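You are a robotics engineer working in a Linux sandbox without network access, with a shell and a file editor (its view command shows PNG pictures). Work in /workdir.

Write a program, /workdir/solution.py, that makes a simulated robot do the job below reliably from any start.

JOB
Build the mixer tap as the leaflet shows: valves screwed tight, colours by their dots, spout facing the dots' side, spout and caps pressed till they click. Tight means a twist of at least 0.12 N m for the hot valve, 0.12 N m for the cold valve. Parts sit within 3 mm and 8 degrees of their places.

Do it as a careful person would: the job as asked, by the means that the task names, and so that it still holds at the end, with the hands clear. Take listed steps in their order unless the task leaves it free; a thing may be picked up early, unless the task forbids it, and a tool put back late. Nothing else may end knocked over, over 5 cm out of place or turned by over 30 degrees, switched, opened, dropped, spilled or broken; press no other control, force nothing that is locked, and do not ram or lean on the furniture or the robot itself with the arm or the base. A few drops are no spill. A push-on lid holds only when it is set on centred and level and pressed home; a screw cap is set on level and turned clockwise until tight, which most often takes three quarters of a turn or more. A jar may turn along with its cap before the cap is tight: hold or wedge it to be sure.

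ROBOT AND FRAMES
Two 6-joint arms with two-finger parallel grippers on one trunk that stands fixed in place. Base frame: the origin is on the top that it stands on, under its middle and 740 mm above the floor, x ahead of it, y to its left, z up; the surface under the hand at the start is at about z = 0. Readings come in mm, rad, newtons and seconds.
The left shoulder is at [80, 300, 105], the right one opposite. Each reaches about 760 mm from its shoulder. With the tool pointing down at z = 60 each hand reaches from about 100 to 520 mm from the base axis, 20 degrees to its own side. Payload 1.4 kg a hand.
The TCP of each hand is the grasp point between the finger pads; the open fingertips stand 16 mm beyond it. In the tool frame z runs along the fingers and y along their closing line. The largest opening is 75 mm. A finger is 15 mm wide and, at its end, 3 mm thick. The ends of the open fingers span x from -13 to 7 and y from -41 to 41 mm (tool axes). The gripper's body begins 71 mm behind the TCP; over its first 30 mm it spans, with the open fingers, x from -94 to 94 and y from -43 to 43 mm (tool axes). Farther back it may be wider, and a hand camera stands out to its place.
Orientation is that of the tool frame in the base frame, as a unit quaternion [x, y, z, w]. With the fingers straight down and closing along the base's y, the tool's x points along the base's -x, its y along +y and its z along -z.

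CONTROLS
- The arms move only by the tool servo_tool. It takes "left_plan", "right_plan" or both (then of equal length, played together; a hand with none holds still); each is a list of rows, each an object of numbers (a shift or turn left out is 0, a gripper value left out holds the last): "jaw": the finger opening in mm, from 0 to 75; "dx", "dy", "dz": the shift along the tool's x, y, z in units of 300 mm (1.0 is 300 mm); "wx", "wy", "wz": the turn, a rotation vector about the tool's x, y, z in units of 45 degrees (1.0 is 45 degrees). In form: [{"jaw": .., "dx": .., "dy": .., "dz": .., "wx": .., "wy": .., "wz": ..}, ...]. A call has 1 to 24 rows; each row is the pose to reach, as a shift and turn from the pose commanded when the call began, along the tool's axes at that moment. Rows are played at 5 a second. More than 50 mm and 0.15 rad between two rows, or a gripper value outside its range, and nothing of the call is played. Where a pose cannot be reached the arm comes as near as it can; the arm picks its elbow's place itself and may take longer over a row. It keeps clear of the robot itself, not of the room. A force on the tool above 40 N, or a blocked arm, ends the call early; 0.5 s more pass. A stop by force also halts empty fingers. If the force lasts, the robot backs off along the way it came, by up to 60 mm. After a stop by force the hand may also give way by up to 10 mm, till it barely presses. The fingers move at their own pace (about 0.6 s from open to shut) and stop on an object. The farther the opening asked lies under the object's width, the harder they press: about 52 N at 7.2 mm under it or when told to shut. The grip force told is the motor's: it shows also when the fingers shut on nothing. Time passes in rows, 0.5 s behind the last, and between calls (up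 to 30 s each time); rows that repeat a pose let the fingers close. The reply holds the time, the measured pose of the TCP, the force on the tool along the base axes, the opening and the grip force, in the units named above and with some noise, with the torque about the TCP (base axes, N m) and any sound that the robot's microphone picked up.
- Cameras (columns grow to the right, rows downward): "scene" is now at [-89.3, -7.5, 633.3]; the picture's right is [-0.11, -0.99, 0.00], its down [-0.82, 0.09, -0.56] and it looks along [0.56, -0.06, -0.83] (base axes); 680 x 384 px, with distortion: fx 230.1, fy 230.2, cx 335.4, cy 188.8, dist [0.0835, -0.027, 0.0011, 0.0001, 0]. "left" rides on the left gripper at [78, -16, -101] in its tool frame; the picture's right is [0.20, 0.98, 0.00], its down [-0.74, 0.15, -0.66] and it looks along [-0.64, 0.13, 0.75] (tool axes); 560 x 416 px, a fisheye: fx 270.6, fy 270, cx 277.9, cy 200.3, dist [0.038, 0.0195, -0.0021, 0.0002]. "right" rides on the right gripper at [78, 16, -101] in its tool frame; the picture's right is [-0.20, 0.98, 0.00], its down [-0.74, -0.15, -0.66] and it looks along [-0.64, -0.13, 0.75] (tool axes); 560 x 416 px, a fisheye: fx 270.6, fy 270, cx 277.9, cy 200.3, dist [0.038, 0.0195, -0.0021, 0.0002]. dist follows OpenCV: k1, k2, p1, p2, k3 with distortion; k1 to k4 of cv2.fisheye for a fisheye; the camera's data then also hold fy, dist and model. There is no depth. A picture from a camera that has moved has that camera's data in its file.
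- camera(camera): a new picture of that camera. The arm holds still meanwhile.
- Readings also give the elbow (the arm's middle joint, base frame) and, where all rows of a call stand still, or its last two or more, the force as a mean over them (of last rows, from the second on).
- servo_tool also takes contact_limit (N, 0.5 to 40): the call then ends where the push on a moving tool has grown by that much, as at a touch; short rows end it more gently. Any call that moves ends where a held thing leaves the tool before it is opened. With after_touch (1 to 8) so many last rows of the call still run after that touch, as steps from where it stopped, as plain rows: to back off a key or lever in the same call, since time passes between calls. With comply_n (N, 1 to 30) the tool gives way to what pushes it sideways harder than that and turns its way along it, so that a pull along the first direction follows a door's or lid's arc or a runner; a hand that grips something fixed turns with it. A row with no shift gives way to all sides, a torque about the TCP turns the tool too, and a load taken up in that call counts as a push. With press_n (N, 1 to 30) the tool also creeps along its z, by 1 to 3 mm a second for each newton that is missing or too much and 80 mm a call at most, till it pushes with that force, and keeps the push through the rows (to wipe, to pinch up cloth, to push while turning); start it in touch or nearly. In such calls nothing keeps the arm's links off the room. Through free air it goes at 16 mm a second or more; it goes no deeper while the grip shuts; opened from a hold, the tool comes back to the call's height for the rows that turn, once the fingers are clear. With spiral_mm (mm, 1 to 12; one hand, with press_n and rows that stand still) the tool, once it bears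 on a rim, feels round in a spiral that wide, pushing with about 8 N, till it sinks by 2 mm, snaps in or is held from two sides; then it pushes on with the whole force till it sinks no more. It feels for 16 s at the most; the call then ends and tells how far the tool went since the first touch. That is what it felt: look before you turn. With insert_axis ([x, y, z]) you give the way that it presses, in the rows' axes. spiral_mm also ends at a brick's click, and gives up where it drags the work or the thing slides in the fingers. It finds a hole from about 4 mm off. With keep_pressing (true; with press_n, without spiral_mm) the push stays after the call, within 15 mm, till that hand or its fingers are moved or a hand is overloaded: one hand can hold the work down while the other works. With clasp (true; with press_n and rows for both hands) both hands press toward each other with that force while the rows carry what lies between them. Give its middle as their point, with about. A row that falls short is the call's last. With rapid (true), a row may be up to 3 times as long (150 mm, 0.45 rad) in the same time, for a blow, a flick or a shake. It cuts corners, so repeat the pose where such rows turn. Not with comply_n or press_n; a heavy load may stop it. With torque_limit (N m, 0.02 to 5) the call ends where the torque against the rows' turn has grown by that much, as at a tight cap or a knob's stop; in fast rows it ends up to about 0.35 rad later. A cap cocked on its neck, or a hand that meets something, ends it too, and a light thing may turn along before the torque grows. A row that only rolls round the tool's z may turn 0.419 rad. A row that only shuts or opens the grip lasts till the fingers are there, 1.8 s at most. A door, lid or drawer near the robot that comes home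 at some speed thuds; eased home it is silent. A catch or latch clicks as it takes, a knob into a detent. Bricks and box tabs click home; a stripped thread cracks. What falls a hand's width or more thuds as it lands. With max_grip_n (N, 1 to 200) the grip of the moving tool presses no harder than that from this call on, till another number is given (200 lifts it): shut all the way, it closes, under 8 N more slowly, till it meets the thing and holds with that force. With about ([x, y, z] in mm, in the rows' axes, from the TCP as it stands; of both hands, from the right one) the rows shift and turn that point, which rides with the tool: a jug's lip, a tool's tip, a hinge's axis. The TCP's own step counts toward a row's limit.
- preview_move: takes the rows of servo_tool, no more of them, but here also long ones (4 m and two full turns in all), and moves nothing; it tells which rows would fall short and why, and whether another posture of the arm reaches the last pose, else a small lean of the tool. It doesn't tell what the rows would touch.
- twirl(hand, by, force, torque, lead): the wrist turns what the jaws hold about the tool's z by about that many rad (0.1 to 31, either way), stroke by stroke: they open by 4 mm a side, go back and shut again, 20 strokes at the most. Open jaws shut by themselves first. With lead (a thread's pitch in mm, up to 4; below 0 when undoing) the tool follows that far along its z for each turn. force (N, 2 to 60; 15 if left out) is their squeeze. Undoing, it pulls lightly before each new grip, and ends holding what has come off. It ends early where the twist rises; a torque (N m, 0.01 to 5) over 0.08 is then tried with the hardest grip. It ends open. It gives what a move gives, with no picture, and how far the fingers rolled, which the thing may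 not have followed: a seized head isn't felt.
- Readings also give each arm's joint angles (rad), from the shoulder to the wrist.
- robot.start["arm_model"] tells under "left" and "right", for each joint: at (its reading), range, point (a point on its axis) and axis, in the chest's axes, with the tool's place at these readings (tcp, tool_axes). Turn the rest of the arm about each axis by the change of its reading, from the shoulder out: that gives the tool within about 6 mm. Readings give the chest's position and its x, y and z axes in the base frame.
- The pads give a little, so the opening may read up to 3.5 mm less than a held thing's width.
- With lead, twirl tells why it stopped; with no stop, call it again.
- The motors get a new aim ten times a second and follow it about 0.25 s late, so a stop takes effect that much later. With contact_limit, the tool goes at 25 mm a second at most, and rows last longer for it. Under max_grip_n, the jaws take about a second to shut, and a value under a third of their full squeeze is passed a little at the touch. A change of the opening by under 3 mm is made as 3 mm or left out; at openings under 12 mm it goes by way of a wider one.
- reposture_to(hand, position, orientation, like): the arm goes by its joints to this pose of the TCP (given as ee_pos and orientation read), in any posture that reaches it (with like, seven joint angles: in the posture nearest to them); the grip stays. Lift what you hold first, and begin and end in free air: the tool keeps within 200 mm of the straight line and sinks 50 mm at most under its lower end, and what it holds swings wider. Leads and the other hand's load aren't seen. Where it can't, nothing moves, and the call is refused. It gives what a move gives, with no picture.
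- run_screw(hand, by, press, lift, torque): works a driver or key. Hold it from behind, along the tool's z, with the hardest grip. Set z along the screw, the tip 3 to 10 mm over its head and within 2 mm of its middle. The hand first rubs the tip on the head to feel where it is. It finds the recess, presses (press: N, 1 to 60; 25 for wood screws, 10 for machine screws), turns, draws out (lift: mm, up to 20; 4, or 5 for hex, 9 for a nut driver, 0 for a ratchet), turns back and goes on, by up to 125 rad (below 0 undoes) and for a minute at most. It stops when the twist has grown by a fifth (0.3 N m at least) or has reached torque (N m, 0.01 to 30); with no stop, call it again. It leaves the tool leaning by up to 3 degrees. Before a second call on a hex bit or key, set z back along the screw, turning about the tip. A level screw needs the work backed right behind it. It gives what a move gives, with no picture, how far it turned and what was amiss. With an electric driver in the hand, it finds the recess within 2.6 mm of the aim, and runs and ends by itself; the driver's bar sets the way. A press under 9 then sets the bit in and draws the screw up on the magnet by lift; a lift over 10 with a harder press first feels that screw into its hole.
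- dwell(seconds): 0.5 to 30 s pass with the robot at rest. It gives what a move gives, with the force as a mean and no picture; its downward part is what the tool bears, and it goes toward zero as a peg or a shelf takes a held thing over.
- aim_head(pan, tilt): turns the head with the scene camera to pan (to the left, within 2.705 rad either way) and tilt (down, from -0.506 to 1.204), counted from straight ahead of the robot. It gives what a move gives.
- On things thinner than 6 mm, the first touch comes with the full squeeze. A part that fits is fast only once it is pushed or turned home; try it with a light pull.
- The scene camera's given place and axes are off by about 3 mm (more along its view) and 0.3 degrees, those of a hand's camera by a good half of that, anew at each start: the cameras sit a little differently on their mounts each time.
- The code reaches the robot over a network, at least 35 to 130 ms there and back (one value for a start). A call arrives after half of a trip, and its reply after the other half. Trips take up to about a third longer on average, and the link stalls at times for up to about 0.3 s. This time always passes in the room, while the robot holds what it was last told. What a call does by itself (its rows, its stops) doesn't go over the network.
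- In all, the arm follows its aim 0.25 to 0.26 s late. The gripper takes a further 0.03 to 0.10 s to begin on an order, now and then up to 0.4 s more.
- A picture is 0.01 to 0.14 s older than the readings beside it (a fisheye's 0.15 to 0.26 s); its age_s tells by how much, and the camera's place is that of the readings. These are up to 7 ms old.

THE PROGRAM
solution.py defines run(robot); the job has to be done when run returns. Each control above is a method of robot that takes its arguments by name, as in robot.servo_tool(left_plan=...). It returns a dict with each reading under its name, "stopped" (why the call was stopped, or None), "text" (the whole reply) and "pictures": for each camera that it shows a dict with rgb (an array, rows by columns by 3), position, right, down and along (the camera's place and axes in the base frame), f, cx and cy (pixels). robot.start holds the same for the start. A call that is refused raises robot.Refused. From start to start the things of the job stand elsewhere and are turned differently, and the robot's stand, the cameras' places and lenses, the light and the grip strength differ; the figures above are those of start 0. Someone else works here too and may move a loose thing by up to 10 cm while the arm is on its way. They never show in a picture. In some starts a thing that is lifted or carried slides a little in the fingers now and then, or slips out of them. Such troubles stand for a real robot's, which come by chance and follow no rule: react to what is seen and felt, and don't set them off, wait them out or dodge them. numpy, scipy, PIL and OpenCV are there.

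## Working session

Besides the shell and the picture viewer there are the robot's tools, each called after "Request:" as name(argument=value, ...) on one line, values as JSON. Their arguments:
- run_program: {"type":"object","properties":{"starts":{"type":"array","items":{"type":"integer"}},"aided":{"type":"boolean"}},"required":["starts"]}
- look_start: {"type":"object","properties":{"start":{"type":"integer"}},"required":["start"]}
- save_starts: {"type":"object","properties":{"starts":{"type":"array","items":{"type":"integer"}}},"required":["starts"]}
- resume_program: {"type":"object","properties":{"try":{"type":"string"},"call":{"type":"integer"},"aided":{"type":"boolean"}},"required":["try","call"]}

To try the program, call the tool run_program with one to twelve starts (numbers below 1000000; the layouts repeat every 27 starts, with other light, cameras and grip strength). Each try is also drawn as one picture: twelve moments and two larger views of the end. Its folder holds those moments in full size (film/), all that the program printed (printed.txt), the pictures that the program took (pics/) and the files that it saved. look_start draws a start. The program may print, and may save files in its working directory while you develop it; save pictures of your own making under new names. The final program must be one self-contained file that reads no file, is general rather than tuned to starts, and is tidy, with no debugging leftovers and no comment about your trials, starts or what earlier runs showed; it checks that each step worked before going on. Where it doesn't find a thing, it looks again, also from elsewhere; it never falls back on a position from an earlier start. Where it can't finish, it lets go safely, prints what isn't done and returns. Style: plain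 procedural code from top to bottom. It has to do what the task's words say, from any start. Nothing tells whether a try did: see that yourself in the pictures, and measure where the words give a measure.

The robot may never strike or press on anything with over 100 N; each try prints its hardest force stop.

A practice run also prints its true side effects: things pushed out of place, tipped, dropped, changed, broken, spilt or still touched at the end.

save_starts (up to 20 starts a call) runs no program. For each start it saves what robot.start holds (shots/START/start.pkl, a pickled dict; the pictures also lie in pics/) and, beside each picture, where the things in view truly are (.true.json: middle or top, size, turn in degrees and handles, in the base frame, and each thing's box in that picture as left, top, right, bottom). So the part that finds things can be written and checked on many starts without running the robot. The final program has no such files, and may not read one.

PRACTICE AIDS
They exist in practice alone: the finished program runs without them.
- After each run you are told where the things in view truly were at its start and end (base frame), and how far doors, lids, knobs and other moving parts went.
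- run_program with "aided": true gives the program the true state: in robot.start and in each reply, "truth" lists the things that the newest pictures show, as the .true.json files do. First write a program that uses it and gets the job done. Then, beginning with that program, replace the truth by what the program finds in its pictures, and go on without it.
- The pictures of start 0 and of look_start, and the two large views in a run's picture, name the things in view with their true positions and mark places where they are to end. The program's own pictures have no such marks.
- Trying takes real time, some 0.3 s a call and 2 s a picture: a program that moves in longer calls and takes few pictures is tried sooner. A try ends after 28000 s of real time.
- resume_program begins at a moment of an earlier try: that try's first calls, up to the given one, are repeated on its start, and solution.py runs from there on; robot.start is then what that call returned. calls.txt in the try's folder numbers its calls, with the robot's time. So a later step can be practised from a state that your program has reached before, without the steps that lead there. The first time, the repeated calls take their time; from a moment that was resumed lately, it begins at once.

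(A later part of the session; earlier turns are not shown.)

```bash
cd /workdir; cat src/d_move.py src/k_handle.py
```

```text
# ------------------------------------------------------------------ moving

PARK = np.array([0.0, -0.2, 0.8, 0.0, np.pi / 2, 0.0])


def call(name, **arguments):
    try:
        reply = getattr(NOW["robot"], name)(**arguments)
    except NOW["robot"].Refused as refusal:
        reply = dict(stopped="refused", text=str(refusal))
    NOW.update(reply)
    NOW["clicked"] = NOW.get("clicked") or "snap" in reply["text"] or "click" in reply["text"]
    return reply


def send(hand, readings, jaw=None, fresh=False, **options):
    """Plays poses given as the motors would read them. True if no row was stopped or fell short.

    In free air a fresh start from the measured pose takes out the droop; in touch the command is followed on.
    The fingers move only once they are clear of where they began."""
    arm, start = ARM[hand], read_pose(hand)
    if fresh or arm["aim"] is None:
        arm["aim"] = start
    for first in range(0, len(readings), 24):
        rows = []
        for k, pose in enumerate(readings[first:first + 24], first):
            shift, R = chain(inverse(arm["aim"]), pose)
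            values = np.r_[shift / 300, turn_vector(R) / (np.pi / 4)]
            rows.append(dict(zip(("dx", "dy", "dz", "wx", "wy", "wz"), values.tolist())))
            if jaw is not None and (length(pose[0] - start[0]) > 70 or k > len(readings) - 4):
                rows[-1]["jaw"] = float(np.clip(jaw, 0, 75))
        reply = call("servo_tool", **{hand + "_plan": rows}, **options)
        if reply["stopped"] or "out of reach" in reply["text"] or "leant on" in reply["text"]:
            arm["aim"] = None
            return False
        arm["aim"] = pose
    return True


def as_read(hand, pose):
    return forward(hand, joints_for(hand, pose)[0])[0]


def between(a, b, step, hold):
    """Poses on the straight way from a to b, with b repeated."""
    vector = turn_vector(a[1].T @ b[1])
    count = int(max(length(b[0] - a[0]) / step, length(vector) / 0.1)) + 1
    shares = np.r_[np.arange(1, count + 1) / count, np.ones(hold)]
    return [(a[0] + t * (b[0] - a[0]), a[1] @ turn(t * vector)) for t in shares]


def slide(hand, pose, step=12.0, fresh=False):
    """Takes the real tool to a pose in a straight line."""
    start = read_pose(hand) if fresh or ARM[hand]["aim"] is None else ARM[hand]["aim"]
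    return send(hand, between(start, as_read(hand, pose), step, 2), fresh=fresh)


def nudge(hand, shift, step=4.0):
    """Shifts the commanded pose, whatever the tool bears on."""
    start = ARM[hand]["aim"] or read_pose(hand)
    return send(hand, between(start, shifted(start, shift), step, 1))


def bear_down(hand, force, shift):
    """Keeps up a downward push while the tool slowly makes this shift."""
    start = ARM[hand]["aim"] or read_pose(hand)
    rows = [shifted(start, share * shift) for share in np.arange(1, 9) / 8]
    return send(hand, rows, press_n=force, insert_axis=(read_pose(hand)[1].T @ -UP).tolist())


def settle(hand, pose, within=0.5):
    """Moves to a near pose in free air, and again while the soft joints leave the tool off it."""
    for _ in range(3):
        if not slide(hand, pose, fresh=True):
            return False
        if length(tool_pose(hand)[0] - pose[0]) < within:
            break
    return True


def follow(hand, corners, jaw=None):
    readings = []
    for a, b in zip(corners, corners[1:]):
        for count in range(1, 400):
            P, R = forward(hand, a + np.linspace(0, 1, count + 1)[:, None] * (b - a))[0]
            if length(np.diff(P, axis=0)).max() < 32 and length(turn_vector(R[:-1].transpose(0, 2, 1) @ R[1:])).max() < 0.11:
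                break
        readings += list(zip(P[1:], R[1:])) + [(P[-1], R[-1])]
    return send(hand, readings + readings[-1:], jaw, fresh=True)


def back_out(hand, load):
    """Shifts a hand that is in a tight place in the direction that gives it the most room."""
    tool, solids = tool_pose(hand), obstacles(hand)
    now = clearance(hand, joints(hand), opening(hand), solids, load, 0.02)[0]
    shifts = np.linspace(6, 48, 8)[:, None, None] * unit(RANDOM.normal(0.5 * UP, 1, (300, 3)))
    q, room = joints_for(hand, (tool[0] + shifts.reshape(-1, 3), np.tile(tool[1], (shifts.size // 3, 1, 1))))
    gaps = clearance(hand, q, opening(hand), solids, load, 0.02).reshape(8, -1, 2)
    good = (gaps > np.minimum(now - 1.5, 3)).all((0, 2)) & (room.reshape(8, -1) > 0.01).all(0) & (gaps[-1, :, 1] > now[1] + 3)
    if now.min() < 15 and good.any():
        slide(hand, shifted(tool, shifts[-1, np.where(good, gaps[-1].min(1), -99).argmax()]), step=8, fresh=True)


def travel(hand, goal, jaw=None):
    """Takes the arm to these joint readings by a way that is clear of everything. False if it didn't get there."""
    arm = ARM[hand]
    held = arm["held"]
    load = held and load_balls(held["kind"], held["in_hand"])
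    margin, slack = (20, 0.02) if arm["calibrated"] else (35, 0.08)
    for share in (1.8, 1, 0.9, 0.5):
        path = plan_path(hand, joints(hand), goal, max(jaw or 0, opening(hand)), obstacles(hand), load, margin * share, slack)
        if not path and share == 1:
            back_out(hand, load)
        if path and follow(hand, path, jaw):
            return True
        if path and "out of reach" not in NOW["text"]:
            return False
        if path:
            gaps = [length((joint_line(a, b) - joints(hand)) * LEVERS).min() for a, b in zip(path, path[1:])]
            follow(hand, [joints(hand), path[np.argmin(gaps)]])
    arm["barred"].append(goal)
    return False


def reach(hand, pose, jaw=None):
    q, room = joints_for(hand, pose)
    if room <= 0:
        ARM[hand]["barred"].append(q)
    return room > 0 and travel(hand, q, jaw)


def set_jaw(hand, jaw, force=200):
    call("servo_tool", **{hand + "_plan": [{"jaw": float(np.clip(jaw, 0, 75))}] * 3}, max_grip_n=force)
    return opening(hand)


def is_parked(hand):
    return length((joints(hand) - PARK) * LEVERS) < 40


def park(hand):
    return is_parked(hand) or travel(hand, PARK)


def raise_arm(hand):
    """Stands the arm upright over its foot. It keeps within the room it takes up at the start, so this needs no map."""
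    start = joints(hand)
    lifted = np.r_[start[0], PARK[1:3], start[3:]]
    follow(hand, [start, lifted, np.r_[start[0], PARK[1:]], PARK])


# ------------------------------------------------------------------ taking up and letting go

GRIP = {"valve": 200, "cover": 30, "handle": 200, "cap": 200, "spout": 200}
PRESS = 4


def refit(picture, part):
    """Measures a loose part anew where it is expected. False if it doesn't show there.

    From straight above a cover looks much the same either way up, so after a fall both ways are tried."""
    kind, pose = part["kind"], part["pose"]
    either_way = kind == "cover" and kind in WORLD["fallen"] and abs(pose[1][2, 2]) > 0.7
    starts = [pose] + [with_middle(kind, middle(kind, pose), pose[1] @ rot(1, np.pi))] * int(either_way)
    searches = [(resting_doubt(kind, pose, 6 * wider, 2 * wider, 3 if kind == "valve" else 1), 20 * wider) for wider in (1, 2)]
    if part.get("in_stand"):
        searches = [(doubt(pose, pose[0], [2, 2, 1], [0.5, 0.5, 1]), 8)]
    elif kind == "spout":
        searches = [(doubt(pose, middle(kind, pose), 4, 2), 20)]
    for cov, reach in searches:
        fits = [seek_outline(picture, kind, part["side"], start, cov, table_solids(part), reach, 4) for start in starts]
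        fit = max(fits, key=lambda fit: fit["merit"] + 5 * (fit is fits[0]))
        if fit["share"] > LEAST_SHARE[kind] and fit["support"] > max(15, 0.75 * reach) and (kind != "spout" or fit["strain"] < 12):
            part["pose"] = fit["pose"]
            return True
    return False


def is_upturned(part):
    """Whether close views show a handle lying upside down: only on its underside is the hole chamfered."""
    contrasts, shifts = [], np.vstack([circle(r, 0, 8) for r in (0, 0.35, 0.7)])[:, None]
    for _ in range(5):
        picture = is_known(part) and len(contrasts) < 3 and look_at(part["pose"][0] + 17 * UP, 130, 200, part)
        if picture and refit(picture, part) and in_view(picture, part["pose"][0] + circle(12, 17, 8), 230).all():
            rings = [(part["pose"][0] + circle(r, 17, 24) + shifts).reshape(-1, 3) for r in (5.2, 7.6)]
            inner, outer = (sample(picture["image"], project(picture, P)).mean(1).reshape(len(shifts), -1) + 0.15 for P in rings)
            contrasts.append(np.abs(np.log(inner / outer)).mean(1).min())
    return sum(contrasts) > 0.115 * len(contrasts)


def grip_doubt(hand, slide, pivot):
    """Covariance of a held part that may have slid and pivoted between the pads by so much."""
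    tool = tool_pose(hand)
    return doubt(held_pose(hand), tool[0] + tool[1] @ PAD, np.array([1, 0.25, 1]) * slide, np.array([0.4, 1, 0.4]) * pivot, tool[1])


def measure_held(hand, picture, cov, blur=0, over=(np.zeros(3), np.eye(3))):
    """Corrects how the held part sits in the fingers, and returns the doubt left in that; None if it doesn't show.

    over: how the picture shows the surroundings shifted from where they are thought to be."""
    part, tool = ARM[hand]["held"], chain(over, tool_pose(hand))
    kind, own = part["kind"], picture["camera"] == hand

    def attempt(pivot, slack, reach, sunk=0):
        spin = rot(1, np.radians(pivot))
        start = shifted(chain(chain(tool, (PAD - spin @ PAD, spin)), part["in_hand"]), -sunk * UP)
        return refine(picture, kind, part["side"], start, cov + grip_doubt(hand, *slack), blur, table_solids(), reach)

    best = attempt(0, (0, 0), 10)
    pivoted = [attempt(pivot, (1.5, 4), 10) for pivot in (-18, -9, 9, 18) if kind == "valve" or kind == "handle" and own]
    slid = [attempt(0, (2, 3), 10, sunk) for sunk in (7, 14, 21) if kind in ("valve", "spout") and own]
    fits = [best] + [dict(fit, merit=fit["merit"] - 4 * (kind == "handle")) for fit in pivoted if fit]
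    fits += [dict(fit, merit=fit["merit"] - 18) for fit in slid if fit and fit["merit"] > 18]
    if not any(fits) and (own or kind == "spout"):
        fits = [attempt(0, (6, 7), 26)] + [attempt(pivot, (3, 5), 14) for pivot in (-28, -14, 14, 28) if kind != "spout"]
    best = max([fit for fit in fits if fit], key=lambda fit: fit["merit"] + 6 * (fit is best), default=None)
    if best:
        part["in_hand"] = chain(inverse(tool), best["pose"])
    return best and best["cov"]


def holding(hand):
    """Whether the part is still between the fingers. If it isn't, it will be searched for under the hand."""
    held = ARM[hand]["held"]
    if held and set_jaw(hand, 0, GRIP[held["kind"]]) < 3:
        ARM[hand]["held"] = None
        count_as_fallen(held, tool_pose(hand)[0])
    return ARM[hand]["held"] is not None


def still_there(part, hand):
    """Looks once more before a part is touched, and measures it anew if it shows well enough for that.

    One that was missed at this place before, and has since been seen not to have moved, isn't missed again."""
    picture, before = photograph(hand), part["pose"]
    note_fixtures(picture)
    shown = in_view(picture, load_balls(part["kind"], before)[:, :3], 400).mean() > 0.45
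    trusted = part.get("in_stand") or not shown or length(before[0] - part.get("missed_at", np.inf)) < 8
    there = (part.get("in_stand") or shown) and refit(picture, part) or trusted
    found = part["pose"]
    note_parts(picture)
    if there:
        part["pose"] = found
    else:
        part.update(range=999, missed_at=before[0])
        search_again(before[0])
    return there and is_known(part)


def needs_new_plan(part, shift):
    """Whether a part was just found too far off to go on. The arms may disagree on a far place, so each new plan allows more."""
    off = length(shift) > min(13 + 4 * part.get("replans", 0), 22)
    part["replans"] = part.get("replans", 0) + off
    return off


def close_in(hand, tool):
    """Brings the open fingers to a grasp along their own direction. False if something holds them off."""
    if not settle(hand, backed(tool, 22), 1):
        return False
    if lower(hand, tool, 6, -tool[1][:, 2], 8):
        return True
    ease_off(hand, read_pose(hand)[1])
    return length(tool_pose(hand)[0] - tool[0]) < 4.5


def lift(hand, tool):
    """Raises the gripped part with the tool going to this pose, and higher where it sags or slides. True if it is held."""
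    high = middle(ARM[hand]["held"]["kind"], chain(tool, ARM[hand]["held"]["in_hand"]))[2]
    for _ in range(3):
        slide(hand, tool, step=6)
        if not holding(hand):
            return False
        measure_held(hand, photograph(hand), grip_doubt(hand, 2, 3))
        short = high - middle(ARM[hand]["held"]["kind"], held_pose(hand))[2]
        tool = shifted(tool, short * UP)
        if short < 10 or joints_for(hand, tool)[1] < 0:
            break
    return True


def pick_up(part, plan):
    """Goes near a part, looks again, and takes it if it is still there. True when it is in the hand."""
    hand, kind, planned = plan["hand"], part["kind"], part["pose"]
    if not (park(OTHER[hand]) and reach(hand, backed(plan["tool"], plan["back"]), plan["jaw"]) and still_there(part, hand)):
        return False
    found = part["pose"]
    tool = chain(found, chain(inverse(planned), plan["tool"]))
    q, room = joints_for(hand, tool)
    if (needs_new_plan(part, tool[0] - plan["tool"][0]) or length(turn_vector(found[1] @ planned[1].T)) > 0.25 or room < 0
            or clearance(hand, q, plan["jaw"], obstacles(hand))[0, 1] < -1):
        return False
    if close_in(hand, tool):
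        narrowest, widest = (4, 50) if "spot" in plan else (plan["width"] - 6, plan["width"] + 4)
        if kind == "spout":
            narrowest, widest = plan["width"] - 1.8, plan["width"] + 1.8
        if narrowest < set_jaw(hand, 0, GRIP[kind]) < widest or kind == "handle" and abs(opening(hand) - plan["width"]) < 4:
            part.update(pose=None, in_hand=plan["in_hand"], gripped=plan["in_hand"],
                        width=max(plan["width"], opening(hand)), in_stand=False)
            ARM[hand]["held"] = part
            return lift(hand, shifted(tool, plan["lift"] * UP))
    ARM[hand]["barred"].append(q)
    set_jaw(hand, plan["jaw"])
    slide(hand, backed(tool, plan["back"]), fresh=True)
    part["range"] = 0 if part.get("in_stand") else 999
    return False


def drag(part, plan):
    """Goes near a part, looks again, sets the shut fingertips down lightly and draws them along the planned way."""
    hand, planned = plan["hand"], part["pose"]
    if not (park(OTHER[hand]) and reach(hand, shifted(plan["tool"], 26 * UP), 0) and still_there(part, hand)):
        return
    shift = chain(part["pose"], chain(inverse(planned), plan["tool"]))[0] - plan["tool"][0]
    tool = shifted(plan["tool"], shift)
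    if needs_new_plan(part, shift):
        return
    if settle(hand, shifted(tool, 8 * UP), 1):
        part["drags"] = part.get("drags", 0) + 1
        lower(hand, tool, patience=9)
        going = bear_down(hand, PRESS, np.zeros(3))
        for step in np.diff(plan["way"], axis=0):
            going = going and tool_pose(hand)[0][2] > tool[0][2] - 9 and bear_down(hand, PRESS, step)
        part["pose"] = plan["end"] if going else part["pose"]
    nudge(hand, 15 * UP, 8)
    slide(hand, shifted(tool_pose(hand), 15 * UP), fresh=True)
    part["range"] = 999


def let_go(hand, pose):
    """Opens the fingers and draws them back from the part, which now lies at this pose."""
    part, tool = ARM[hand]["held"], tool_pose(hand)
    set_jaw(hand, min(opening(hand) + 14, part["width"] + 12))
    ARM[hand]["held"] = None
    part["pose"] = pose
    slide(hand, backed(tool, 25), step=8, fresh=True)


def lower(hand, pose, step=3.0, up=UP, patience=3.5, guided=False, firm=22):
    """Lowers the tool to a pose in short steps; False if it is held up. Unless guided, it is steered at each step."""
    lag = 0
    while lag < patience and (lag < 1 or NOW[hand + "_ft_force"] @ up < firm):
        above = (tool_pose(hand)[0] - pose[0]) @ up
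        if above < 0.6:
            return True
        down = min(above, step)
        if not (nudge(hand, -down * up) if guided else slide(hand, shifted(pose, (above - down) * up), fresh=True)):
            return False
        lag = max(0, lag + max(down, 1.5) - above + (tool_pose(hand)[0] - pose[0]) @ up)
    return False


def tip_over(hand, axis):
    """Vaults a handle, which stands on one spoke with its axis this way, on over it, while it pivots in a light grip."""
    set_jaw(hand, 0, 8)
    for step in (0, 9.5, 9.5):
        bear_down(hand, PRESS, step * unit(axis * FLAT))


def put_down(hand, spot):
    """Lays the held part on a spot of the table."""
    part = ARM[hand]["held"]
    tool = chain(spot, inverse(part["gripped"]))
    if not (reach(hand, shifted(tool, 30 * UP)) and holding(hand)):
        return False
    picture = photograph(hand)
    measure_held(hand, picture, grip_doubt(hand, 2, 3))
    note_parts(picture)
    balls = load_balls(part["kind"], chain(tool, part["in_hand"]))
    if min((solid_distance(shape, balls[:, :3]) - balls[:, 3]).min() for shape in table_solids()) < 8:
        return False
    tool = shifted(tool, (0.5 - (balls[:, 2] - balls[:, 3]).min()) * UP)
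    settle(hand, shifted(tool, 8 * UP), 2)
    lower(hand, tool)
    on_edge = part["kind"] == "handle" and not is_upright(spot)
    if on_edge:
        tip_over(hand, spot[1][:, 2])
    let_go(hand, spot)
    if on_edge:
        count_as_fallen(part, spot[0] + 45 * spot[1][:, 2])
    elif not is_upright(spot):
        WORLD["fallen"].add(part["kind"])
    part["range"] = 999
    return True


def set_aside(hand):
    """Lays the held part on a bare spot nearby as it lay when it was taken, or failing that right under the hand."""
    for spare in (1, 2, 3, 5, 8, 12):
        if not holding(hand):
            return
        part = ARM[hand]["held"]
        poses = spot_poses(part["kind"], part["lay"])
        score = rate_places(hand, part["kind"], part["gripped"], part["width"], shifted(poses, spare * UP), 30, obstacles(hand), True)
        score -= length(poses[0] - tool_pose(hand)[0]) / 300 + RANDOM.random(len(score)) / 3
        if len(score) and score.max() > -50 and put_down(hand, some(poses, score.argmax())):
            return
    if holding(hand):
        part, axes = ARM[hand]["held"], read_pose(hand)[1]
        lower(hand, shifted(tool_pose(hand), -lowest_point(part["kind"], held_pose(hand))[2] * UP))
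        ease_off(hand, axes)
        let_go(hand, held_pose(hand))
        count_as_fallen(part, part["pose"][0])
```

```bash
cd /workdir; for r in 080_start181 076_start154 074_start127 081_start185; do echo == $r; grep -n "mount spout" runs/$r/log.txt | head -2; awk '/mount spout/{f=1} f' runs/$r/log.txt | cut -c1-200 | head -75; done
```

```text
== 080_start181
319: 646  mount spout None
 646  mount spout None
 646   plan_for [ spout [403.8  59.3   7. ] t0] None -> [ spout [403.8  59.3   7. ] t0, plan right w18 j44 s-1.8 tool [403.8  51.8  90.9] lean 75] 
 646   pick_up  spout [403.8  59.3   7. ] t0 plan right w18 j44 s-1.8 tool [403.8  51.8  90.9] lean 75
 651    refit pic  spout [403.8  59.3   7. ] t0 -> True 
 656    lower right [401.3  52.1  88.1] t105 6 [-0.  -1.   0.3] 8 -> True at [403.1  51.8  87.7] F [-2.2 -1.6  0.6] w 44.1
 657    grip 18.3 at [402.7  52.1  87.7] F [-2.6 -2.3  0.7] w 18.3
 659    grip 18.0 at [402.2  50.8 113.3] F [-0.1 -0.5 -3.4] w 18.0
 660    measure_held -> True shift [-1.3  0.2  2.3] turn [ 0.5 -1.  -0. ]
 660   pick_up -> True 
 660   put_in_place right None False
 660    feed right [ 0.  0. 43.] t0
 662     grip 18.0 at [253.6 249.6 156.6] F [-1.5 -1.  -1.2] w 18.0
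 664     observe own -> sd 2.4 b? foot [ 7.8 -0.4 72.5] t1.9 y0.4 [  7.8 -49.1 153. ] y2 t2
 666     watch -> True eye [ -96. -126.  219.]
 667     observe oth -> sd 1.0 b0.3 foot [ 6.6 -0.4 71.4] t2.1 y1.1 [  7.8 -49.1 153. ] y2 t2
 668     watch -> True eye [-86.  42. 202.]
 669     observe oth -> sd 0.4 b0.3 foot [ 5.9 -1.2 72.1] t2.1 y1.2 [  7.8 -48.1 153. ] y2 t2
 671     observe own -> sd 0.7 b? foot [-0.6 -0.4 68.3] t0.1 y-0.1 [  3.8 -45.1 149. ] y0 t0
 672     observe oth -> sd 0.5 b0.3 foot [ 0.1  0.3 67.8] t0.2 y-0.1 [  3.8 -45.1 149. ] y0 t0
 677     lower right [254.3 253.1 144.6] t104 -> True at [253.9 252.6 144. ] F [ 1.3  2.6 -0.8] w 18.0
 680     lower right [254.3 253.1 129.6] t104 -> False at [254.5 255.  142.1] F [-1.6 -2.7  3.1] w 18.0
 680     coax right [254.3 253.1 129.6] t104 [[ 0.1 -1.   0. ]
 [-0.2 -0.   1. ]
 [-1.  -0.1 -0.2]]
 681      bear at [253.4 254.6 140. ] F [0.1 0.5 0. ] w 18.0
 682      bear at [254.3 254.6 133.9] F [1.1 2.7 0.4] w 18.0
 684      lower right [254.3 253.1 129.6] t104 -> True at [255.  254.4 129.3] F [-1.3 -1.  -0.8] w 18.0
 684     coax -> True at [255.  254.4 129.3] F [-1.3 -1.  -0.8] w 18.0
 685     grip 18.0 at [255.  254.4 129.3] F [-0.8 -0.7 -1.1] w 18.0
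 686     observe own -> sd 2.1 b? foot [ 1.5  0.7 44.3] t1.4 y-0.0 [  0.8 -47.1 126. ] y0 t2
 687     observe oth -> sd 0.9 b0.3 foot [ 0.4 -0.  44.6] t1.3 y0.2 [  0.8 -47.1 126. ] y0 t2
 687    feed -> True 
 687    press_home right  spout [254.1 262.6  43. ] t0
 687     face_front right  spout [254.1 262.6  43. ] t0
 687      watch -> False eye [-86.  42. 202.]
 687      watch -> False eye [-86.  42. 202.]
 687      watch -> False eye [-86.  42. 202.]
 687      watch -> False eye [-86.  42. 202.]
 687     face_front -> False ['[  0.8 -47.1 126. ] y0 t2']
 688     push at [254.8 254.5 126.1] F [-0.2 -1.1  2.7] w 18.0 turn [ 1.7 -0.7  0.2]
 689     push at [253.8 256.1 125.5] F [-1.5 -5.4  3.5] w 18.0 turn [ 2.5 -1.   0.5]
 690     push at [254.2 255.8 124.5] F [-2.2 -5.1  5.3] w 18.0 turn [ 3.5 -1.2  0.8]
 691     push at [253.5 255.4 124.2] F [-0.6 -2.9  6. ] w 18.0 turn [ 5.2 -1.7  1.1]
 692     push at [251.9 256.5 123.6] F [-1.3 -4.6  8. ] w 18.0 turn [ 6.5 -1.9  1.3]
 693     push at [251.9 257.5 122.3] F [-1.4 -6.8 10.8] w 18.0 turn [ 7.4 -2.1  1.6]
 694     push at [251.6 256.9 122.1] F [-0.2 -3.2  9.8] w 18.0 turn [ 9.  -2.5  1.5]
 695     push at [251.3 258.  120.8] F [-3.3 -8.3 13. ] w 18.0 turn [10.4 -2.5  1.7]
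 696     push at [250.5 257.  119.8] F [ 0.2 -1.7 12.7] w 18.0 turn [11.7 -2.9  1.4]
 697     push at [250.4 257.6 118.2] F [ -2.2 -14.7  16.2] w 18.3 turn [12.5 -2.6  1.6]
 698     push at [251.2 254.9 118.5] F [-0.1  0.2 12.2] w 18.3 turn [14.7 -3.7  1.3]
 699     push at [250.9 257.  116.8] F [-3.  -9.6 17.6] w 18.3 turn [15.8 -3.5  1.8]
 700     push at [250.  255.9 115.8] F [-0.2 -4.2 18.3] w 18.3 turn [17.3 -3.9  1.9]
 701     push at [250.5 255.7 113. ] F [-1.7 -6.4 18.9] w 18.3 turn [18.3 -3.9  2.1]
 702     push at [248.8 255.4 107.3] F [-1.9 -6.6 21.9] w 18.3 turn [18.9 -3.7  2.3]
 703     SOUND heard: snap
 712    press_home -> None at [253.6 250.7 119.8] F [0.8 8.5 6.3] w 18.3
 714   put_in_place -> None 
 715   off_seat pic  spout [254.1 262.6  43. ] t0 -> [-2.49, 0.027, 0.6] 
 715  mount -> True 
 715  square_up  handle [253.8 187.6  88.5] t0
 720   look_at [253.8 187.6 121.5] 130 210 -> pic 
 720   off_seat pic  handle [253.8 187.6  88.5] t0 [0.40, 0.40, 0.60] 0.50 [-0.7 -0.5 -0.3 -0.2  0.   0.2  0.3  0.5  0.7] -> [0.32, -0.068, 0.3] 
 722   look_at [253.8 187.6 121.5] 130 210 -> pic 
 722   off_seat pic  handle [253.8 187.6  88.5] t0 [0.40, 0.40, 0.60] 0.50 [-0.7 -0.5 -0.3 -0.2  0.   0.2  0.3  0.5  0.7] -> [-0.00, -0.068, 0.3] 
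 722  square_up -> True 
 722  square_up  handle [254.4 337.6  88.5] t0
 725   look_at [254.4 337.6 121.5] 130 210 -> pic 
 725   off_seat pic  handle [254.4 337.6  88.5] t0 [0.40, 0.40, 0.60] 0.50 [-0.7 -0.5 -0.3 -0.2  0.   0.2  0.3  0.5  0.7] -> [-0.15, -0.015, 0.3] 
 727   look_at [254.4 337.6 121.5] 130 210 -> pic 
 727   off_seat pic  handle [254.4 337.6  88.5] t0 [0.40, 0.40, 0.60] 0.50 [-0.7 -0.5 -0.3 -0.2  0.   0.2  0.3  0.5  0.7] -> [0.10, -0.014, 0.3] 
 727  square_up -> True 
 729  cpu 180.069817379
== 076_start154
321: 672  mount spout None
 672  mount spout None
 672   plan_for [ spout [403.1  59.3   7. ] t0] None -> [ spout [403.1  59.3   7. ] t0, plan right w18 j44 s-1.8 tool [403.2  51.8  90.9] lean 75] 
 672   pick_up  spout [403.1  59.3   7. ] t0 plan right w18 j44 s-1.8 tool [403.2  51.8  90.9] lean 75
 677    refit pic  spout [403.1  59.3   7. ] t0 -> False 
 683    lower right [403.2  51.8  90.9] t105 6 [ 0.  -1.   0.3] 8 -> True at [403.1  52.2  91.4] F [-1.4 -0.6  0.2] w 43.9
 684    grip 18.4 at [402.4  52.5  91.9] F [1.4 0.9 2. ] w 18.4
 686    grip 18.4 at [403.   51.4 117.3] F [ 0.3  0.1 -1.7] w 18.4
 687    measure_held -> True shift [ 7.7 -0.5 -7.2] turn [ 1.3  4.3 -0.9]
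 689    grip 18.4 at [402.8  51.4 127. ] F [ 0.7  0.8 -3. ] w 18.4
 690    measure_held -> True shift [ 2.3  2.  -8.1] turn [-0.2  5.3  1. ]
 690   pick_up -> True 
 690   put_in_place right None False
 690    feed right [ 0.  0. 43.] t0
 692     grip 18.0 at [252.  252.5 157.4] F [-1.  -1.3 -1.2] w 18.0
 694     observe own -> sd 2.0 b? foot [ 6.8 -1.7 67.5] t2.7 y-14.7 [ -5.5 -42.9 146. ] y-9 t6
 696     watch -> True eye [-86. -48. 196.]
 697     observe oth -> sd 0.9 b0.3 foot [ 7.1 -1.7 67.3] t3.4 y-14.3 [ -6.5 -43.9 146. ] y-9 t6
 698     watch -> True eye [-114.    3.  168.]
 699     observe oth -> sd 0.6 b0.3 foot [ 7.4 -1.3 66.4] t3.5 y-14.3 [ -6.5 -43.9 146. ] y-9 t6
 703     lower right [252.1 255.1 151.2] t93 -> True at [251.3 256.1 151.6] F [-0.3 -1.9 -1.5] w 18.0
 709     lower right [252.1 255.1 136.2] t93 3 -> True at [251.6 255.2 136.8] F [-1.7 -2.2  0.6] w 18.0
 710     grip 18.0 at [251.6 255.1 136.8] F [-1.6 -2.5  0.6] w 18.0
 711     observe own -> sd 1.8 b3.9 foot [ 2.  -0.4 45.7] t1.1 y-14.2 [ -9.5 -44.  126. ] y-9 t3
 712     observe oth -> sd 0.7 b0.3 foot [ 2.7 -0.7 45.7] t1.3 y-14.3 [ -9.5 -44.  126. ] y-9 t3
 712    feed -> True 
 716   put_in_place -> None 
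 720   look_at [219.1 270.6 123. ] 220 320  spout [252.9 261.5  43. ] t0 -> pic 
 720   off_seat pic  spout [252.9 261.5  43. ] t0 [0.40, 0.40, 2] 1.50 [-0.8 -0.7 -0.6 -0.5 -0.4 -0.3 -0.2 -0.1  0.   0.1  0.2  0.3  0.4  0.5  0.6  0.7  0.8] -> [0.13, 0.017, 0.2] 
 720   turn_by  spout [252.9 261.5  43. ] t0 [252.9 261.5  45. ] t0 0.24
 720    take_again  spout [252.9 261.5  43. ] t0 [252.9 261.5  45. ] t0 0.24
 731     lower right [256.2 254.6 128.9] t105 6 [ 0.5 -0.8  0.3] 8 -> True at [256.9 254.5 129.3] F [ 0.  -1.   1.4] w 44.3
 732     grip 18.0 at [256.4 254.1 128.9] F [0.4 0.2 1.1] w 18.0
 732    take_again -> plan right w18 j44 s-1.3 tool [256.8 255.  128.9] lean 75 
 738   turn_by -> 0.24 
 742   look_at [217.9 261.5 123. ] 220 320  spout [252.9 261.5  43. ] t0 -> pic 
 742   off_seat pic  spout [252.9 261.5  43. ] t0 [0.40, 0.40, 2] 1.50 [-0.8 -0.7 -0.6 -0.5 -0.4 -0.3 -0.2 -0.1  0.   0.1  0.2  0.3  0.4  0.5  0.6  0.7  0.8] -> [-0.70, 0.010, 0.3] 
 745   look_at [217.9 261.5 123. ] 150 220  spout [252.9 261.5  43. ] t0 -> pic 
 745   off_seat pic  spout [252.9 261.5  43. ] t0 -> [-5.40, 0.098, 0.1] 
 745   press_again  spout [252.9 261.5  43. ] t0 1.50
 745    take_again  spout [252.9 261.5  43. ] t0 [252.9 261.5  44.5] t0
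 756     lower right [255.7 254.5 128.6] t105 6 [ 0.5 -0.8  0.3] 8 -> True at [254.9 254.6 129.2] F [-2.  -3.1  0.2] w 44.3
 757     grip 18.0 at [255.2 254.8 128.5] F [1.6 0.6 0.1] w 18.0
 757    take_again -> plan right w18 j44 s-1.3 tool [256.7 254.9 128.4] lean 75 
 757    press_home right  spout [252.9 261.5  43. ] t0
 757     face_front right  spout [252.9 261.5  43. ] t0
 757      watch -> False eye [-22.  53. 634.]
 757      watch -> False eye [-22.  53. 634.]
 757      watch -> False eye [-22.  53. 634.]
 757      watch -> False eye [-22.  53. 634.]
 757     face_front -> False ['[  3.5 -46.9 124. ] y5 t2']
 758     push at [254.4 255.2 127.4] F [3.4 0.9 3.7] w 18.0 turn [0.3 0.1 0.5]
 759     push at [254.8 254.7 126.6] F [ 0.9 -2.7  4.9] w 18.0 turn [0.9 0.4 0.9]
 760     push at [254.7 254.8 126.2] F [ 3.1 -0.1  6.9] w 18.0 turn [1.7 0.1 1.2]
 761     push at [254.6 254.8 125.5] F [-0.2 -4.1  7.3] w 18.0 turn [ 2.4 -0.   1.8]
 762     push at [253.5 254.6 124.3] F [ 2.  -2.4 10.9] w 18.0 turn [ 3.8 -0.4  2.4]
 763     push at [253.2 254.7 123.9] F [ 0.3 -3.9  9.5] w 18.0 turn [ 4.7 -0.5  2.9]
 764     push at [253.2 255.5 123. ] F [ 0.2 -5.  13.9] w 18.0 turn [ 5.8 -0.5  3.3]
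 765     push at [252.4 254.7 122.5] F [-0.5 -5.7 12.5] w 18.0 turn [ 6.9 -1.   3.9]
 766     push at [251.9 254.5 120.8] F [ 0.8 -4.1 16.1] w 18.0 turn [ 8.3 -1.   4.5]
 767     push at [250.8 254.  120. ] F [ 1.3 -5.2 19.3] w 18.0 turn [ 9.5 -1.1  5.1]
 768     push at [250.4 254.3 119.1] F [ 1.5 -7.6 21. ] w 18.4 turn [10.6 -1.4  5.7]
 769     push at [249.8 252.6 116.8] F [ 1.8 -3.7 20.7] w 18.4 turn [11.7 -1.7  5.9]
 770     push at [250.2 252.7 113.1] F [-1.7 -6.5 21.9] w 18.4 turn [12.1 -1.3  6.1]
 771     SOUND heard: snap
 777    press_home -> None at [258.7 249.9 123.4] F [-3.   4.4  6. ] w 18.0
 779   press_again -> None 
 780   off_seat pic  spout [252.9 261.5  43. ] t0 -> [-0.78, 0.022, 0.7] 
 780  mount -> True 
 780  square_up  handle [252.9 186.5  88.5] t0
 782    STOP None ['right hand out of reach, approached as far as the arm can: row 7 (row 7: the arm is stretched; short by 31.0 mm and 0.07 rad)']
 789   look_at [252.9 186.5 121.5] 130 210 -> pic 
 789   off_seat pic  handle [252.9 186.5  88.5] t0 [0.40, 0.40, 0.60] 0.50 [-0.7 -0.5 -0.3 -0.2  0.   0.2  0.3  0.5  0.7] -> [0.24, 0.074, 0.3] 
 791   look_at [252.9 186.5 121.5] 130 210 -> pic 
 791   off_seat pic  handle [252.9 186.5  88.5] t0 [0.40, 0.40, 0.60] 0.50 [-0.7 -0.5 -0.3 -0.2  0.   0.2  0.3  0.5  0.7] -> [0.15, 0.071, 0.3] 
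 791   turn_by  handle [252.9 186.5  88.5] t0 [252.9 186.5  88.5] t0 -0.07
== 074_start127
309: 682  mount spout None
 682  mount spout None
 682   plan_for [ spout [402.7  60.4   7. ] t0] None -> [ spout [402.7  60.4   7. ] t0, plan right w18 j44 s-1.8 tool [402.7  52.9  90.9] lean 74] 
 682   pick_up  spout [402.7  60.4   7. ] t0 plan right w18 j44 s-1.8 tool [402.7  52.9  90.9] lean 74
 687    refit pic  spout [402.7  60.4   7. ] t0 -> True 
 694    lower right [400.5  54.5  89.5] t105 6 [-0.  -1.   0.3] 8 -> True at [400.7  54.4  89.2] F [-2.  -1.1  0.3] w 44.0
 695    grip 18.1 at [401.2  54.8  89.5] F [ 1.2 -0.7  0.4] w 18.1
 697    grip 18.1 at [401.2  54.3 114.3] F [ 0.4 -0.3 -3.1] w 18.1
 698    measure_held -> True shift [1.  1.  2.3] turn [ 0.  -1.   0.3]
 698   pick_up -> True 
 698   put_in_place right None False
 698    feed right [ 0.  0. 43.] t0
 700     grip 18.1 at [251.3 250.9 155.6] F [-1.1 -2.9 -1.3] w 18.1
 702     observe own -> sd 2.4 b? foot [ 6.9 -0.8 69.7] t1.9 y0.1 [  6.2 -47.4 150. ] y0 t1
 704     watch -> True eye [ -88. -138.  229.]
 705     observe oth -> sd 1.0 b0.4 foot [ 5.7 -0.8 69.3] t1.5 y0.8 [  6.2 -46.4 150. ] y0 t1
 706     watch -> True eye [-162.  -13.  232.]
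 707     observe oth -> sd 0.6 b0.4 foot [ 5.5 -0.9 69.3] t1.6 y0.8 [  6.2 -46.4 150. ] y0 t1
 711     observe own -> sd 0.7 b? foot [ 0.  -0.1 66.2] t0.2 y-0.0 [  2.2 -45.4 147. ] y0 t1
 712     observe oth -> sd 0.6 b0.4 foot [-0.2 -0.3 65.9] t0.1 y-0.0 [  2.2 -45.4 147. ] y0 t1
 718     lower right [253.6 254.4 146.6] t105 -> True at [254.9 254.8 147.2] F [-1.1 -0.5 -0.7] w 18.1
 722     lower right [253.6 254.4 131.6] t105 3 -> False at [253.6 256.1 144. ] F [-1.2 -3.4  4.6] w 18.1
 723     grip 18.1 at [253.6 256.1 143.9] F [-1.4 -3.5  4.5] w 18.1
 724     observe own -> sd 1.9 b? foot [-1.9  0.3 57.9] t0.2 y0.6 [  1.2 -44.4 141. ] y0 t0
 725     observe oth -> sd 1.1 b0.4 foot [-0.7  0.5 58.3] t0.4 y0.5 [  1.2 -44.4 141. ] y0 t0
 725     nudge_up
 729     observe own -> sd 1.0 b? foot [ 0.5 -0.2 69.1] t1.5 y0.3 [  2.2 -43.4 148. ] y0 t2
 730     observe oth -> sd 0.7 b0.4 foot [ 0.8  0.4 68.6] t1.8 y0.1 [  2.2 -43.4 148. ] y0 t2
 731     watch -> True eye [-134. -132.  254.]
 732     observe oth -> sd 0.5 b0.4 foot [ 1.3  0.4 68.5] t1.9 y-0.1 [  2.2 -43.4 148. ] y0 t2
 738     lower right [253.2 254.  144.6] t103 -> True at [253.9 254.1 143.7] F [-0.7 -1.8 -0.3] w 18.1
 743     lower right [253.2 254.  129.6] t103 3 -> True at [254.4 255.  128.6] F [-0.5 -0.8  0.8] w 18.1
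 744     grip 18.1 at [254.4 255.  128.6] F [-0.7 -1.5  0. ] w 18.1
 745     observe own -> sd 2.1 b? foot [ 1.5  1.  43.6] t1.5 y0.4 [  2.2 -44.4 124. ] y0 t1
 746     observe oth -> sd 0.9 b0.5 foot [ 0.1  0.2 42.5] t0.6 y0.2 [  2.2 -44.4 124. ] y0 t1
 746    feed -> True 
 746    press_home right  spout [252.4 262.2  43. ] t0
 746     face_front right  spout [252.4 262.2  43. ] t0
 746      watch -> False eye [-134. -132.  254.]
 746      watch -> False eye [-134. -132.  254.]
 746      watch -> False eye [-134. -132.  254.]
 746      watch -> False eye [-134. -132.  254.]
 746     face_front -> False ['[  2.2 -44.4 124. ] y0 t1']
 747     push at [253.1 255.2 127.7] F [-3.5 -6.7  3.7] w 18.1 turn [ 0.6 -0.2  0.6]
 748     push at [251.4 254.7 127.9] F [1.7 0.1 2. ] w 18.1 turn [ 1.7 -0.4  0.7]
 749     push at [251.2 254.8 127. ] F [-2.1 -4.8  3.7] w 18.1 turn [ 2.6 -0.7  1. ]
 750     push at [250.8 255.1 126.4] F [-0.5 -3.2  5.1] w 18.1 turn [ 3.6 -0.9  0.9]
 751     push at [251.3 255.2 126. ] F [-2.1 -6.3  4.7] w 18.1 turn [ 4.9 -1.2  1. ]
 752     push at [250.8 254.7 125.4] F [ 0.2 -2.6  7.3] w 18.1 turn [ 6.4 -1.6  1.1]
 753     push at [250.9 257.  124.6] F [-1.7 -6.4  8.1] w 18.1 turn [ 7.7 -2.   1.4]
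 754     push at [251.5 255.8 124.1] F [-0.9 -2.5  9.5] w 18.1 turn [ 9.5 -2.6  1.6]
 755     push at [250.2 258.6 122.5] F [-3.1 -7.1 12.6] w 18.1 turn [10.9 -2.9  1.9]
 756     push at [249.7 258.  121.4] F [-1.  -3.5 12. ] w 18.1 turn [12.4 -3.3  1.9]
 757     push at [248.4 259.1 120. ] F [-2.3 -9.1 15.9] w 18.1 turn [13.7 -3.6  2. ]
 758     push at [248.8 258.2 119.8] F [-1.5 -3.8 14.8] w 18.1 turn [15.2 -4.2  2. ]
 759     push at [247.9 259.  118.8] F [-1.  -6.7 18.5] w 18.1 turn [16.6 -4.4  2.5]
 760     push at [248.3 259.2 116. ] F [-1.8 -8.6 19.6] w 18.1 turn [17.6 -4.5  2.9]
 761     push at [247.9 257.7 113.8] F [-1.1 -7.3 19.3] w 18.1 turn [18.7 -4.8  2.7]
 762     push at [248.5 256.4 109.9] F [-2.  -3.  19.6] w 18.1 turn [20.  -5.3  2.6]
 763     SOUND heard: snap
 773    press_home -> None at [251.2 251.9 122.7] F [1.6 7.5 4. ] w 18.4
 775   put_in_place -> None 
 776   off_seat pic  spout [252.4 262.2  43. ] t0 -> [-2.70, 0.020, 0.6] 
 776  mount -> True 
 776  square_up  handle [252.4 337.2  88.5] t0
 781   look_at [252.4 337.2 121.5] 130 210 -> pic 
 781   off_seat pic  handle [252.4 337.2  88.5] t0 [0.40, 0.40, 0.60] 0.50 [-0.7 -0.5 -0.3 -0.2  0.   0.2  0.3  0.5  0.7] -> [0.17, -0.022, 0.3] 
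 783   look_at [252.4 337.2 121.5] 130 210 -> pic 
 783   off_seat pic  handle [252.4 337.2  88.5] t0 [0.40, 0.40, 0.60] 0.50 [-0.7 -0.5 -0.3 -0.2  0.   0.2  0.3  0.5  0.7] -> [0.16, -0.055, 0.3] 
 783  square_up -> True 
 783  square_up  handle [252.5 187.2  88.5] t0
 786   look_at [252.5 187.2 121.5] 130 210 -> pic 
 786   off_seat pic  handle [252.5 187.2  88.5] t0 [0.40, 0.40, 0.60] 0.50 [-0.7 -0.5 -0.3 -0.2  0.   0.2  0.3  0.5  0.7] -> [0.01, -0.108, 0.3] 
 788   look_at [252.5 187.2 121.5] 130 210 -> pic 
 788   off_seat pic  handle [252.5 187.2  88.5] t0 [0.40, 0.40, 0.60] 0.50 [-0.7 -0.5 -0.3 -0.2  0.   0.2  0.3  0.5  0.7] -> [-0.02, -0.122, 0.3] 
 788   turn_by  handle [252.5 187.2  88.5] t0 [252.5 187.2  88.5] t0 0.12
== 081_start185
283: 580  mount spout None
 580  mount spout None
 580   plan_for [ spout [402.9 112.    7. ] t0] None -> [ spout [402.9 112.    7. ] t0, plan right w18 j44 s-1.8 tool [402.9 104.4  90.9] lean 74] 
 580   pick_up  spout [402.9 112.    7. ] t0 plan right w18 j44 s-1.8 tool [402.9 104.4  90.9] lean 74
 585    refit pic  spout [402.9 112.    7. ] t0 -> True 
 593    lower right [400.5 107.5  88.9] t105 6 [-0.  -1.   0.3] 8 -> True at [400.7 107.8  89. ] F [-0.9 -2.2  0.2] w 44.0
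 594    grip 18.5 at [400.6 107.9  89. ] F [ 1.  -0.7 -0.3] w 18.5
 596    grip 18.5 at [401.6 106.1 113.5] F [-0.2  0.6 -3.2] w 18.5
 597    measure_held -> True shift [2.1 1.2 1. ] turn [-0.2 -0.8  0.3]
 597   pick_up -> True 
 597   put_in_place right None False
 597    feed right [ 0.  0. 43.] t0
 599     grip 18.5 at [253.1 304.1 157.8] F [-0.5  0.7 -0.8] w 18.5
 601     observe own -> sd 2.3 b? foot [ 4.5 -1.2 70.6] t1.2 y0.2 [  5.1 -46.2 151. ] y0 t1
 603     watch -> True eye [ -88. -176.  240.]
 604     observe oth -> sd 1.0 b0.6 foot [ 4.4 -0.5 69.7] t1.2 y0.4 [  5.1 -46.2 150. ] y0 t1
 605     watch -> True eye [-109.  -81.  236.]
 606     observe oth -> sd 0.7 b0.3 foot [ 4.3 -0.5 69.5] t1.3 y0.4 [  5.1 -46.2 150. ] y0 t1
 612     lower right [254.  306.4 147.6] t105 -> True at [254.5 305.9 147. ] F [-0.5 -0.1 -0.6] w 18.5
 615     lower right [254.  306.4 132.6] t105 -> False at [253.  307.3 145.4] F [-0.8 -2.2  4.1] w 18.5
 615     coax right [254.  306.4 132.6] t105 [[-0.  -1.  -0. ]
 [-0.3 -0.   1. ]
 [-1.   0.  -0.3]]
 616      bear at [252.  307.8 145.4] F [-0.9 -6.   2.2] w 18.5
 617      bear at [253.3 306.7 141.4] F [-0.4  0.6  0.2] w 18.5
 620      lower right [254.  306.4 132.6] t105 -> True at [253.5 306.7 132.7] F [ 0.8  2.2 -0.6] w 18.5
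 620     coax -> True at [253.5 306.7 132.7] F [ 0.8  2.2 -0.6] w 18.5
 621     grip 18.5 at [253.5 306.7 132.6] F [-0.6  2.9  1.2] w 18.5
 622     observe own -> sd 2.1 b? foot [ 0.6  0.5 44.7] t0.4 y0.1 [  2.1 -46.2 126. ] y0 t1
 623     observe oth -> sd 0.8 b0.3 foot [ 0.8  0.3 44. ] t0.6 y0.0 [  2.1 -46.2 126. ] y0 t1
 623    feed -> True 
 623    press_home right  spout [253.1 312.3  43. ] t0
 623     face_front right  spout [253.1 312.3  43. ] t0
 623      watch -> False eye [-109.  -82.  236.]
 623      watch -> False eye [-109.  -82.  236.]
 623      watch -> False eye [-109.  -82.  236.]
 623      watch -> False eye [-109.  -82.  236.]
 623     face_front -> False ['[  2.1 -46.2 126. ] y0 t1']
 624     push at [253.2 307.2 129.4] F [-0.4  0.9  1.9] w 18.5 turn [ 2.6 -0.7  0.6]
 625     push at [253.1 307.5 128.3] F [-1.8 -3.6  4.5] w 18.5 turn [ 3.1 -0.7  0.7]
 626     push at [252.3 308.5 128.1] F [-0.7 -4.3  6.8] w 18.5 turn [ 3.9 -0.7  0.6]
 627     push at [252.3 309.3 127.8] F [-0.4 -1.9  6. ] w 18.5 turn [ 4.8 -0.8  0.9]
 628     push at [251.6 310.7 126.7] F [-1.6 -6.4  8. ] w 18.5 turn [ 6.  -1.   1.1]
 629     push at [251.8 310.7 125.7] F [-0.9 -4.5  9. ] w 18.5 turn [ 7.4 -1.4  1.5]
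 630     push at [251.2 312.  124.4] F [-2.9 -8.  11.5] w 18.5 turn [ 8.8 -1.6  1.7]
 631     push at [251.  311.8 124.3] F [-1.3 -4.9  9.8] w 18.5 turn [10.4 -1.9  1.8]
 632     push at [250.3 312.5 122.8] F [ -2.  -10.   14.5] w 18.5 turn [11.8 -1.9  2. ]
 633     push at [250.5 311.2 121.8] F [-0.1 -2.1 13. ] w 18.5 turn [13.3 -2.7  1.9]
 634     push at [250.6 312.2 120.5] F [ -4.5 -15.7  16.9] w 18.5 turn [13.8 -2.3  2.1]
 635     SOUND heard: snap
 645    press_home -> None at [252.  305.5 124.8] F [-2.4 -5.1  7.2] w 18.5
 647   put_in_place -> None 
 648   off_seat pic  spout [253.1 312.3  43. ] t0 -> [-2.30, 0.007, 0.5] 
 648  mount -> True 
 648  square_up  handle [253.5 237.3  88.5] t0
 653   look_at [253.5 237.3 121.5] 130 210 -> pic 
 653   off_seat pic  handle [253.5 237.3  88.5] t0 [0.40, 0.40, 0.60] 0.50 [-0.7 -0.5 -0.3 -0.2  0.   0.2  0.3  0.5  0.7] -> [-0.30, -0.101, 0.3] 
 655   look_at [253.5 237.3 121.5] 130 210 -> pic 
 655   off_seat pic  handle [253.5 237.3  88.5] t0 [0.40, 0.40, 0.60] 0.50 [-0.7 -0.5 -0.3 -0.2  0.   0.2  0.3  0.5  0.7] -> [-0.26, -0.093, 0.3] 
 655   turn_by  handle [253.5 237.3  88.5] t0 [253.5 237.3  88.5] t0 0.10
 655    take_again  handle [253.5 237.3  88.5] t0 [253.5 237.3  88.5] t0 0.10
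 664     lower left [252.9 241.6 108.5] t170 6 [0.  0.2 1. ] 8 -> True at [252.4 241.1 108. ] F [2.6 0.9 1.4] w 75.0
 665     grip 57.2 at [252.9 241.  108.2] F [3.6 0.4 1.1] w 57.2
 665    take_again -> plan left w57 j75 s-0.6 tool [253.9 241.5 107.6] lean 10 
 669   turn_by -> 0.10 
 671   look_at [253.5 237.3 121.5] 130 210 -> pic 
 671   off_seat pic  handle [253.5 237.3  88.5] t0 [0.40, 0.40, 0.60] 0.50 [-0.7 -0.5 -0.3 -0.2  0.   0.2  0.3  0.5  0.7] -> [0.28, 0.045, 0.3] 
 673   look_at [253.5 237.3 121.5] 130 210 -> pic 
 673   off_seat pic  handle [253.5 237.3  88.5] t0 [0.40, 0.40, 0.60] 0.50 [-0.7 -0.5 -0.3 -0.2  0.   0.2  0.3  0.5  0.7] -> [0.27, 0.044, 0.3] 
 673  square_up -> True 
 673  square_up  handle [252.8 387.3  88.5] t0
 676   look_at [252.8 387.3 121.5] 130 210 -> pic 
 676   off_seat pic  handle [252.8 387.3  88.5] t0 [0.40, 0.40, 0.60] 0.50 [-0.7 -0.5 -0.3 -0.2  0.   0.2  0.3  0.5  0.7] -> [0.01, 0.000, 0.3] 
 678   look_at [252.8 387.3 121.5] 130 210 -> pic 
 678   off_seat pic  handle [252.8 387.3  88.5] t0 [0.40, 0.40, 0.60] 0.50 [-0.7 -0.5 -0.3 -0.2  0.   0.2  0.3  0.5  0.7] -> [0.20, -0.021, 0.4] 
 678  square_up -> True 
```

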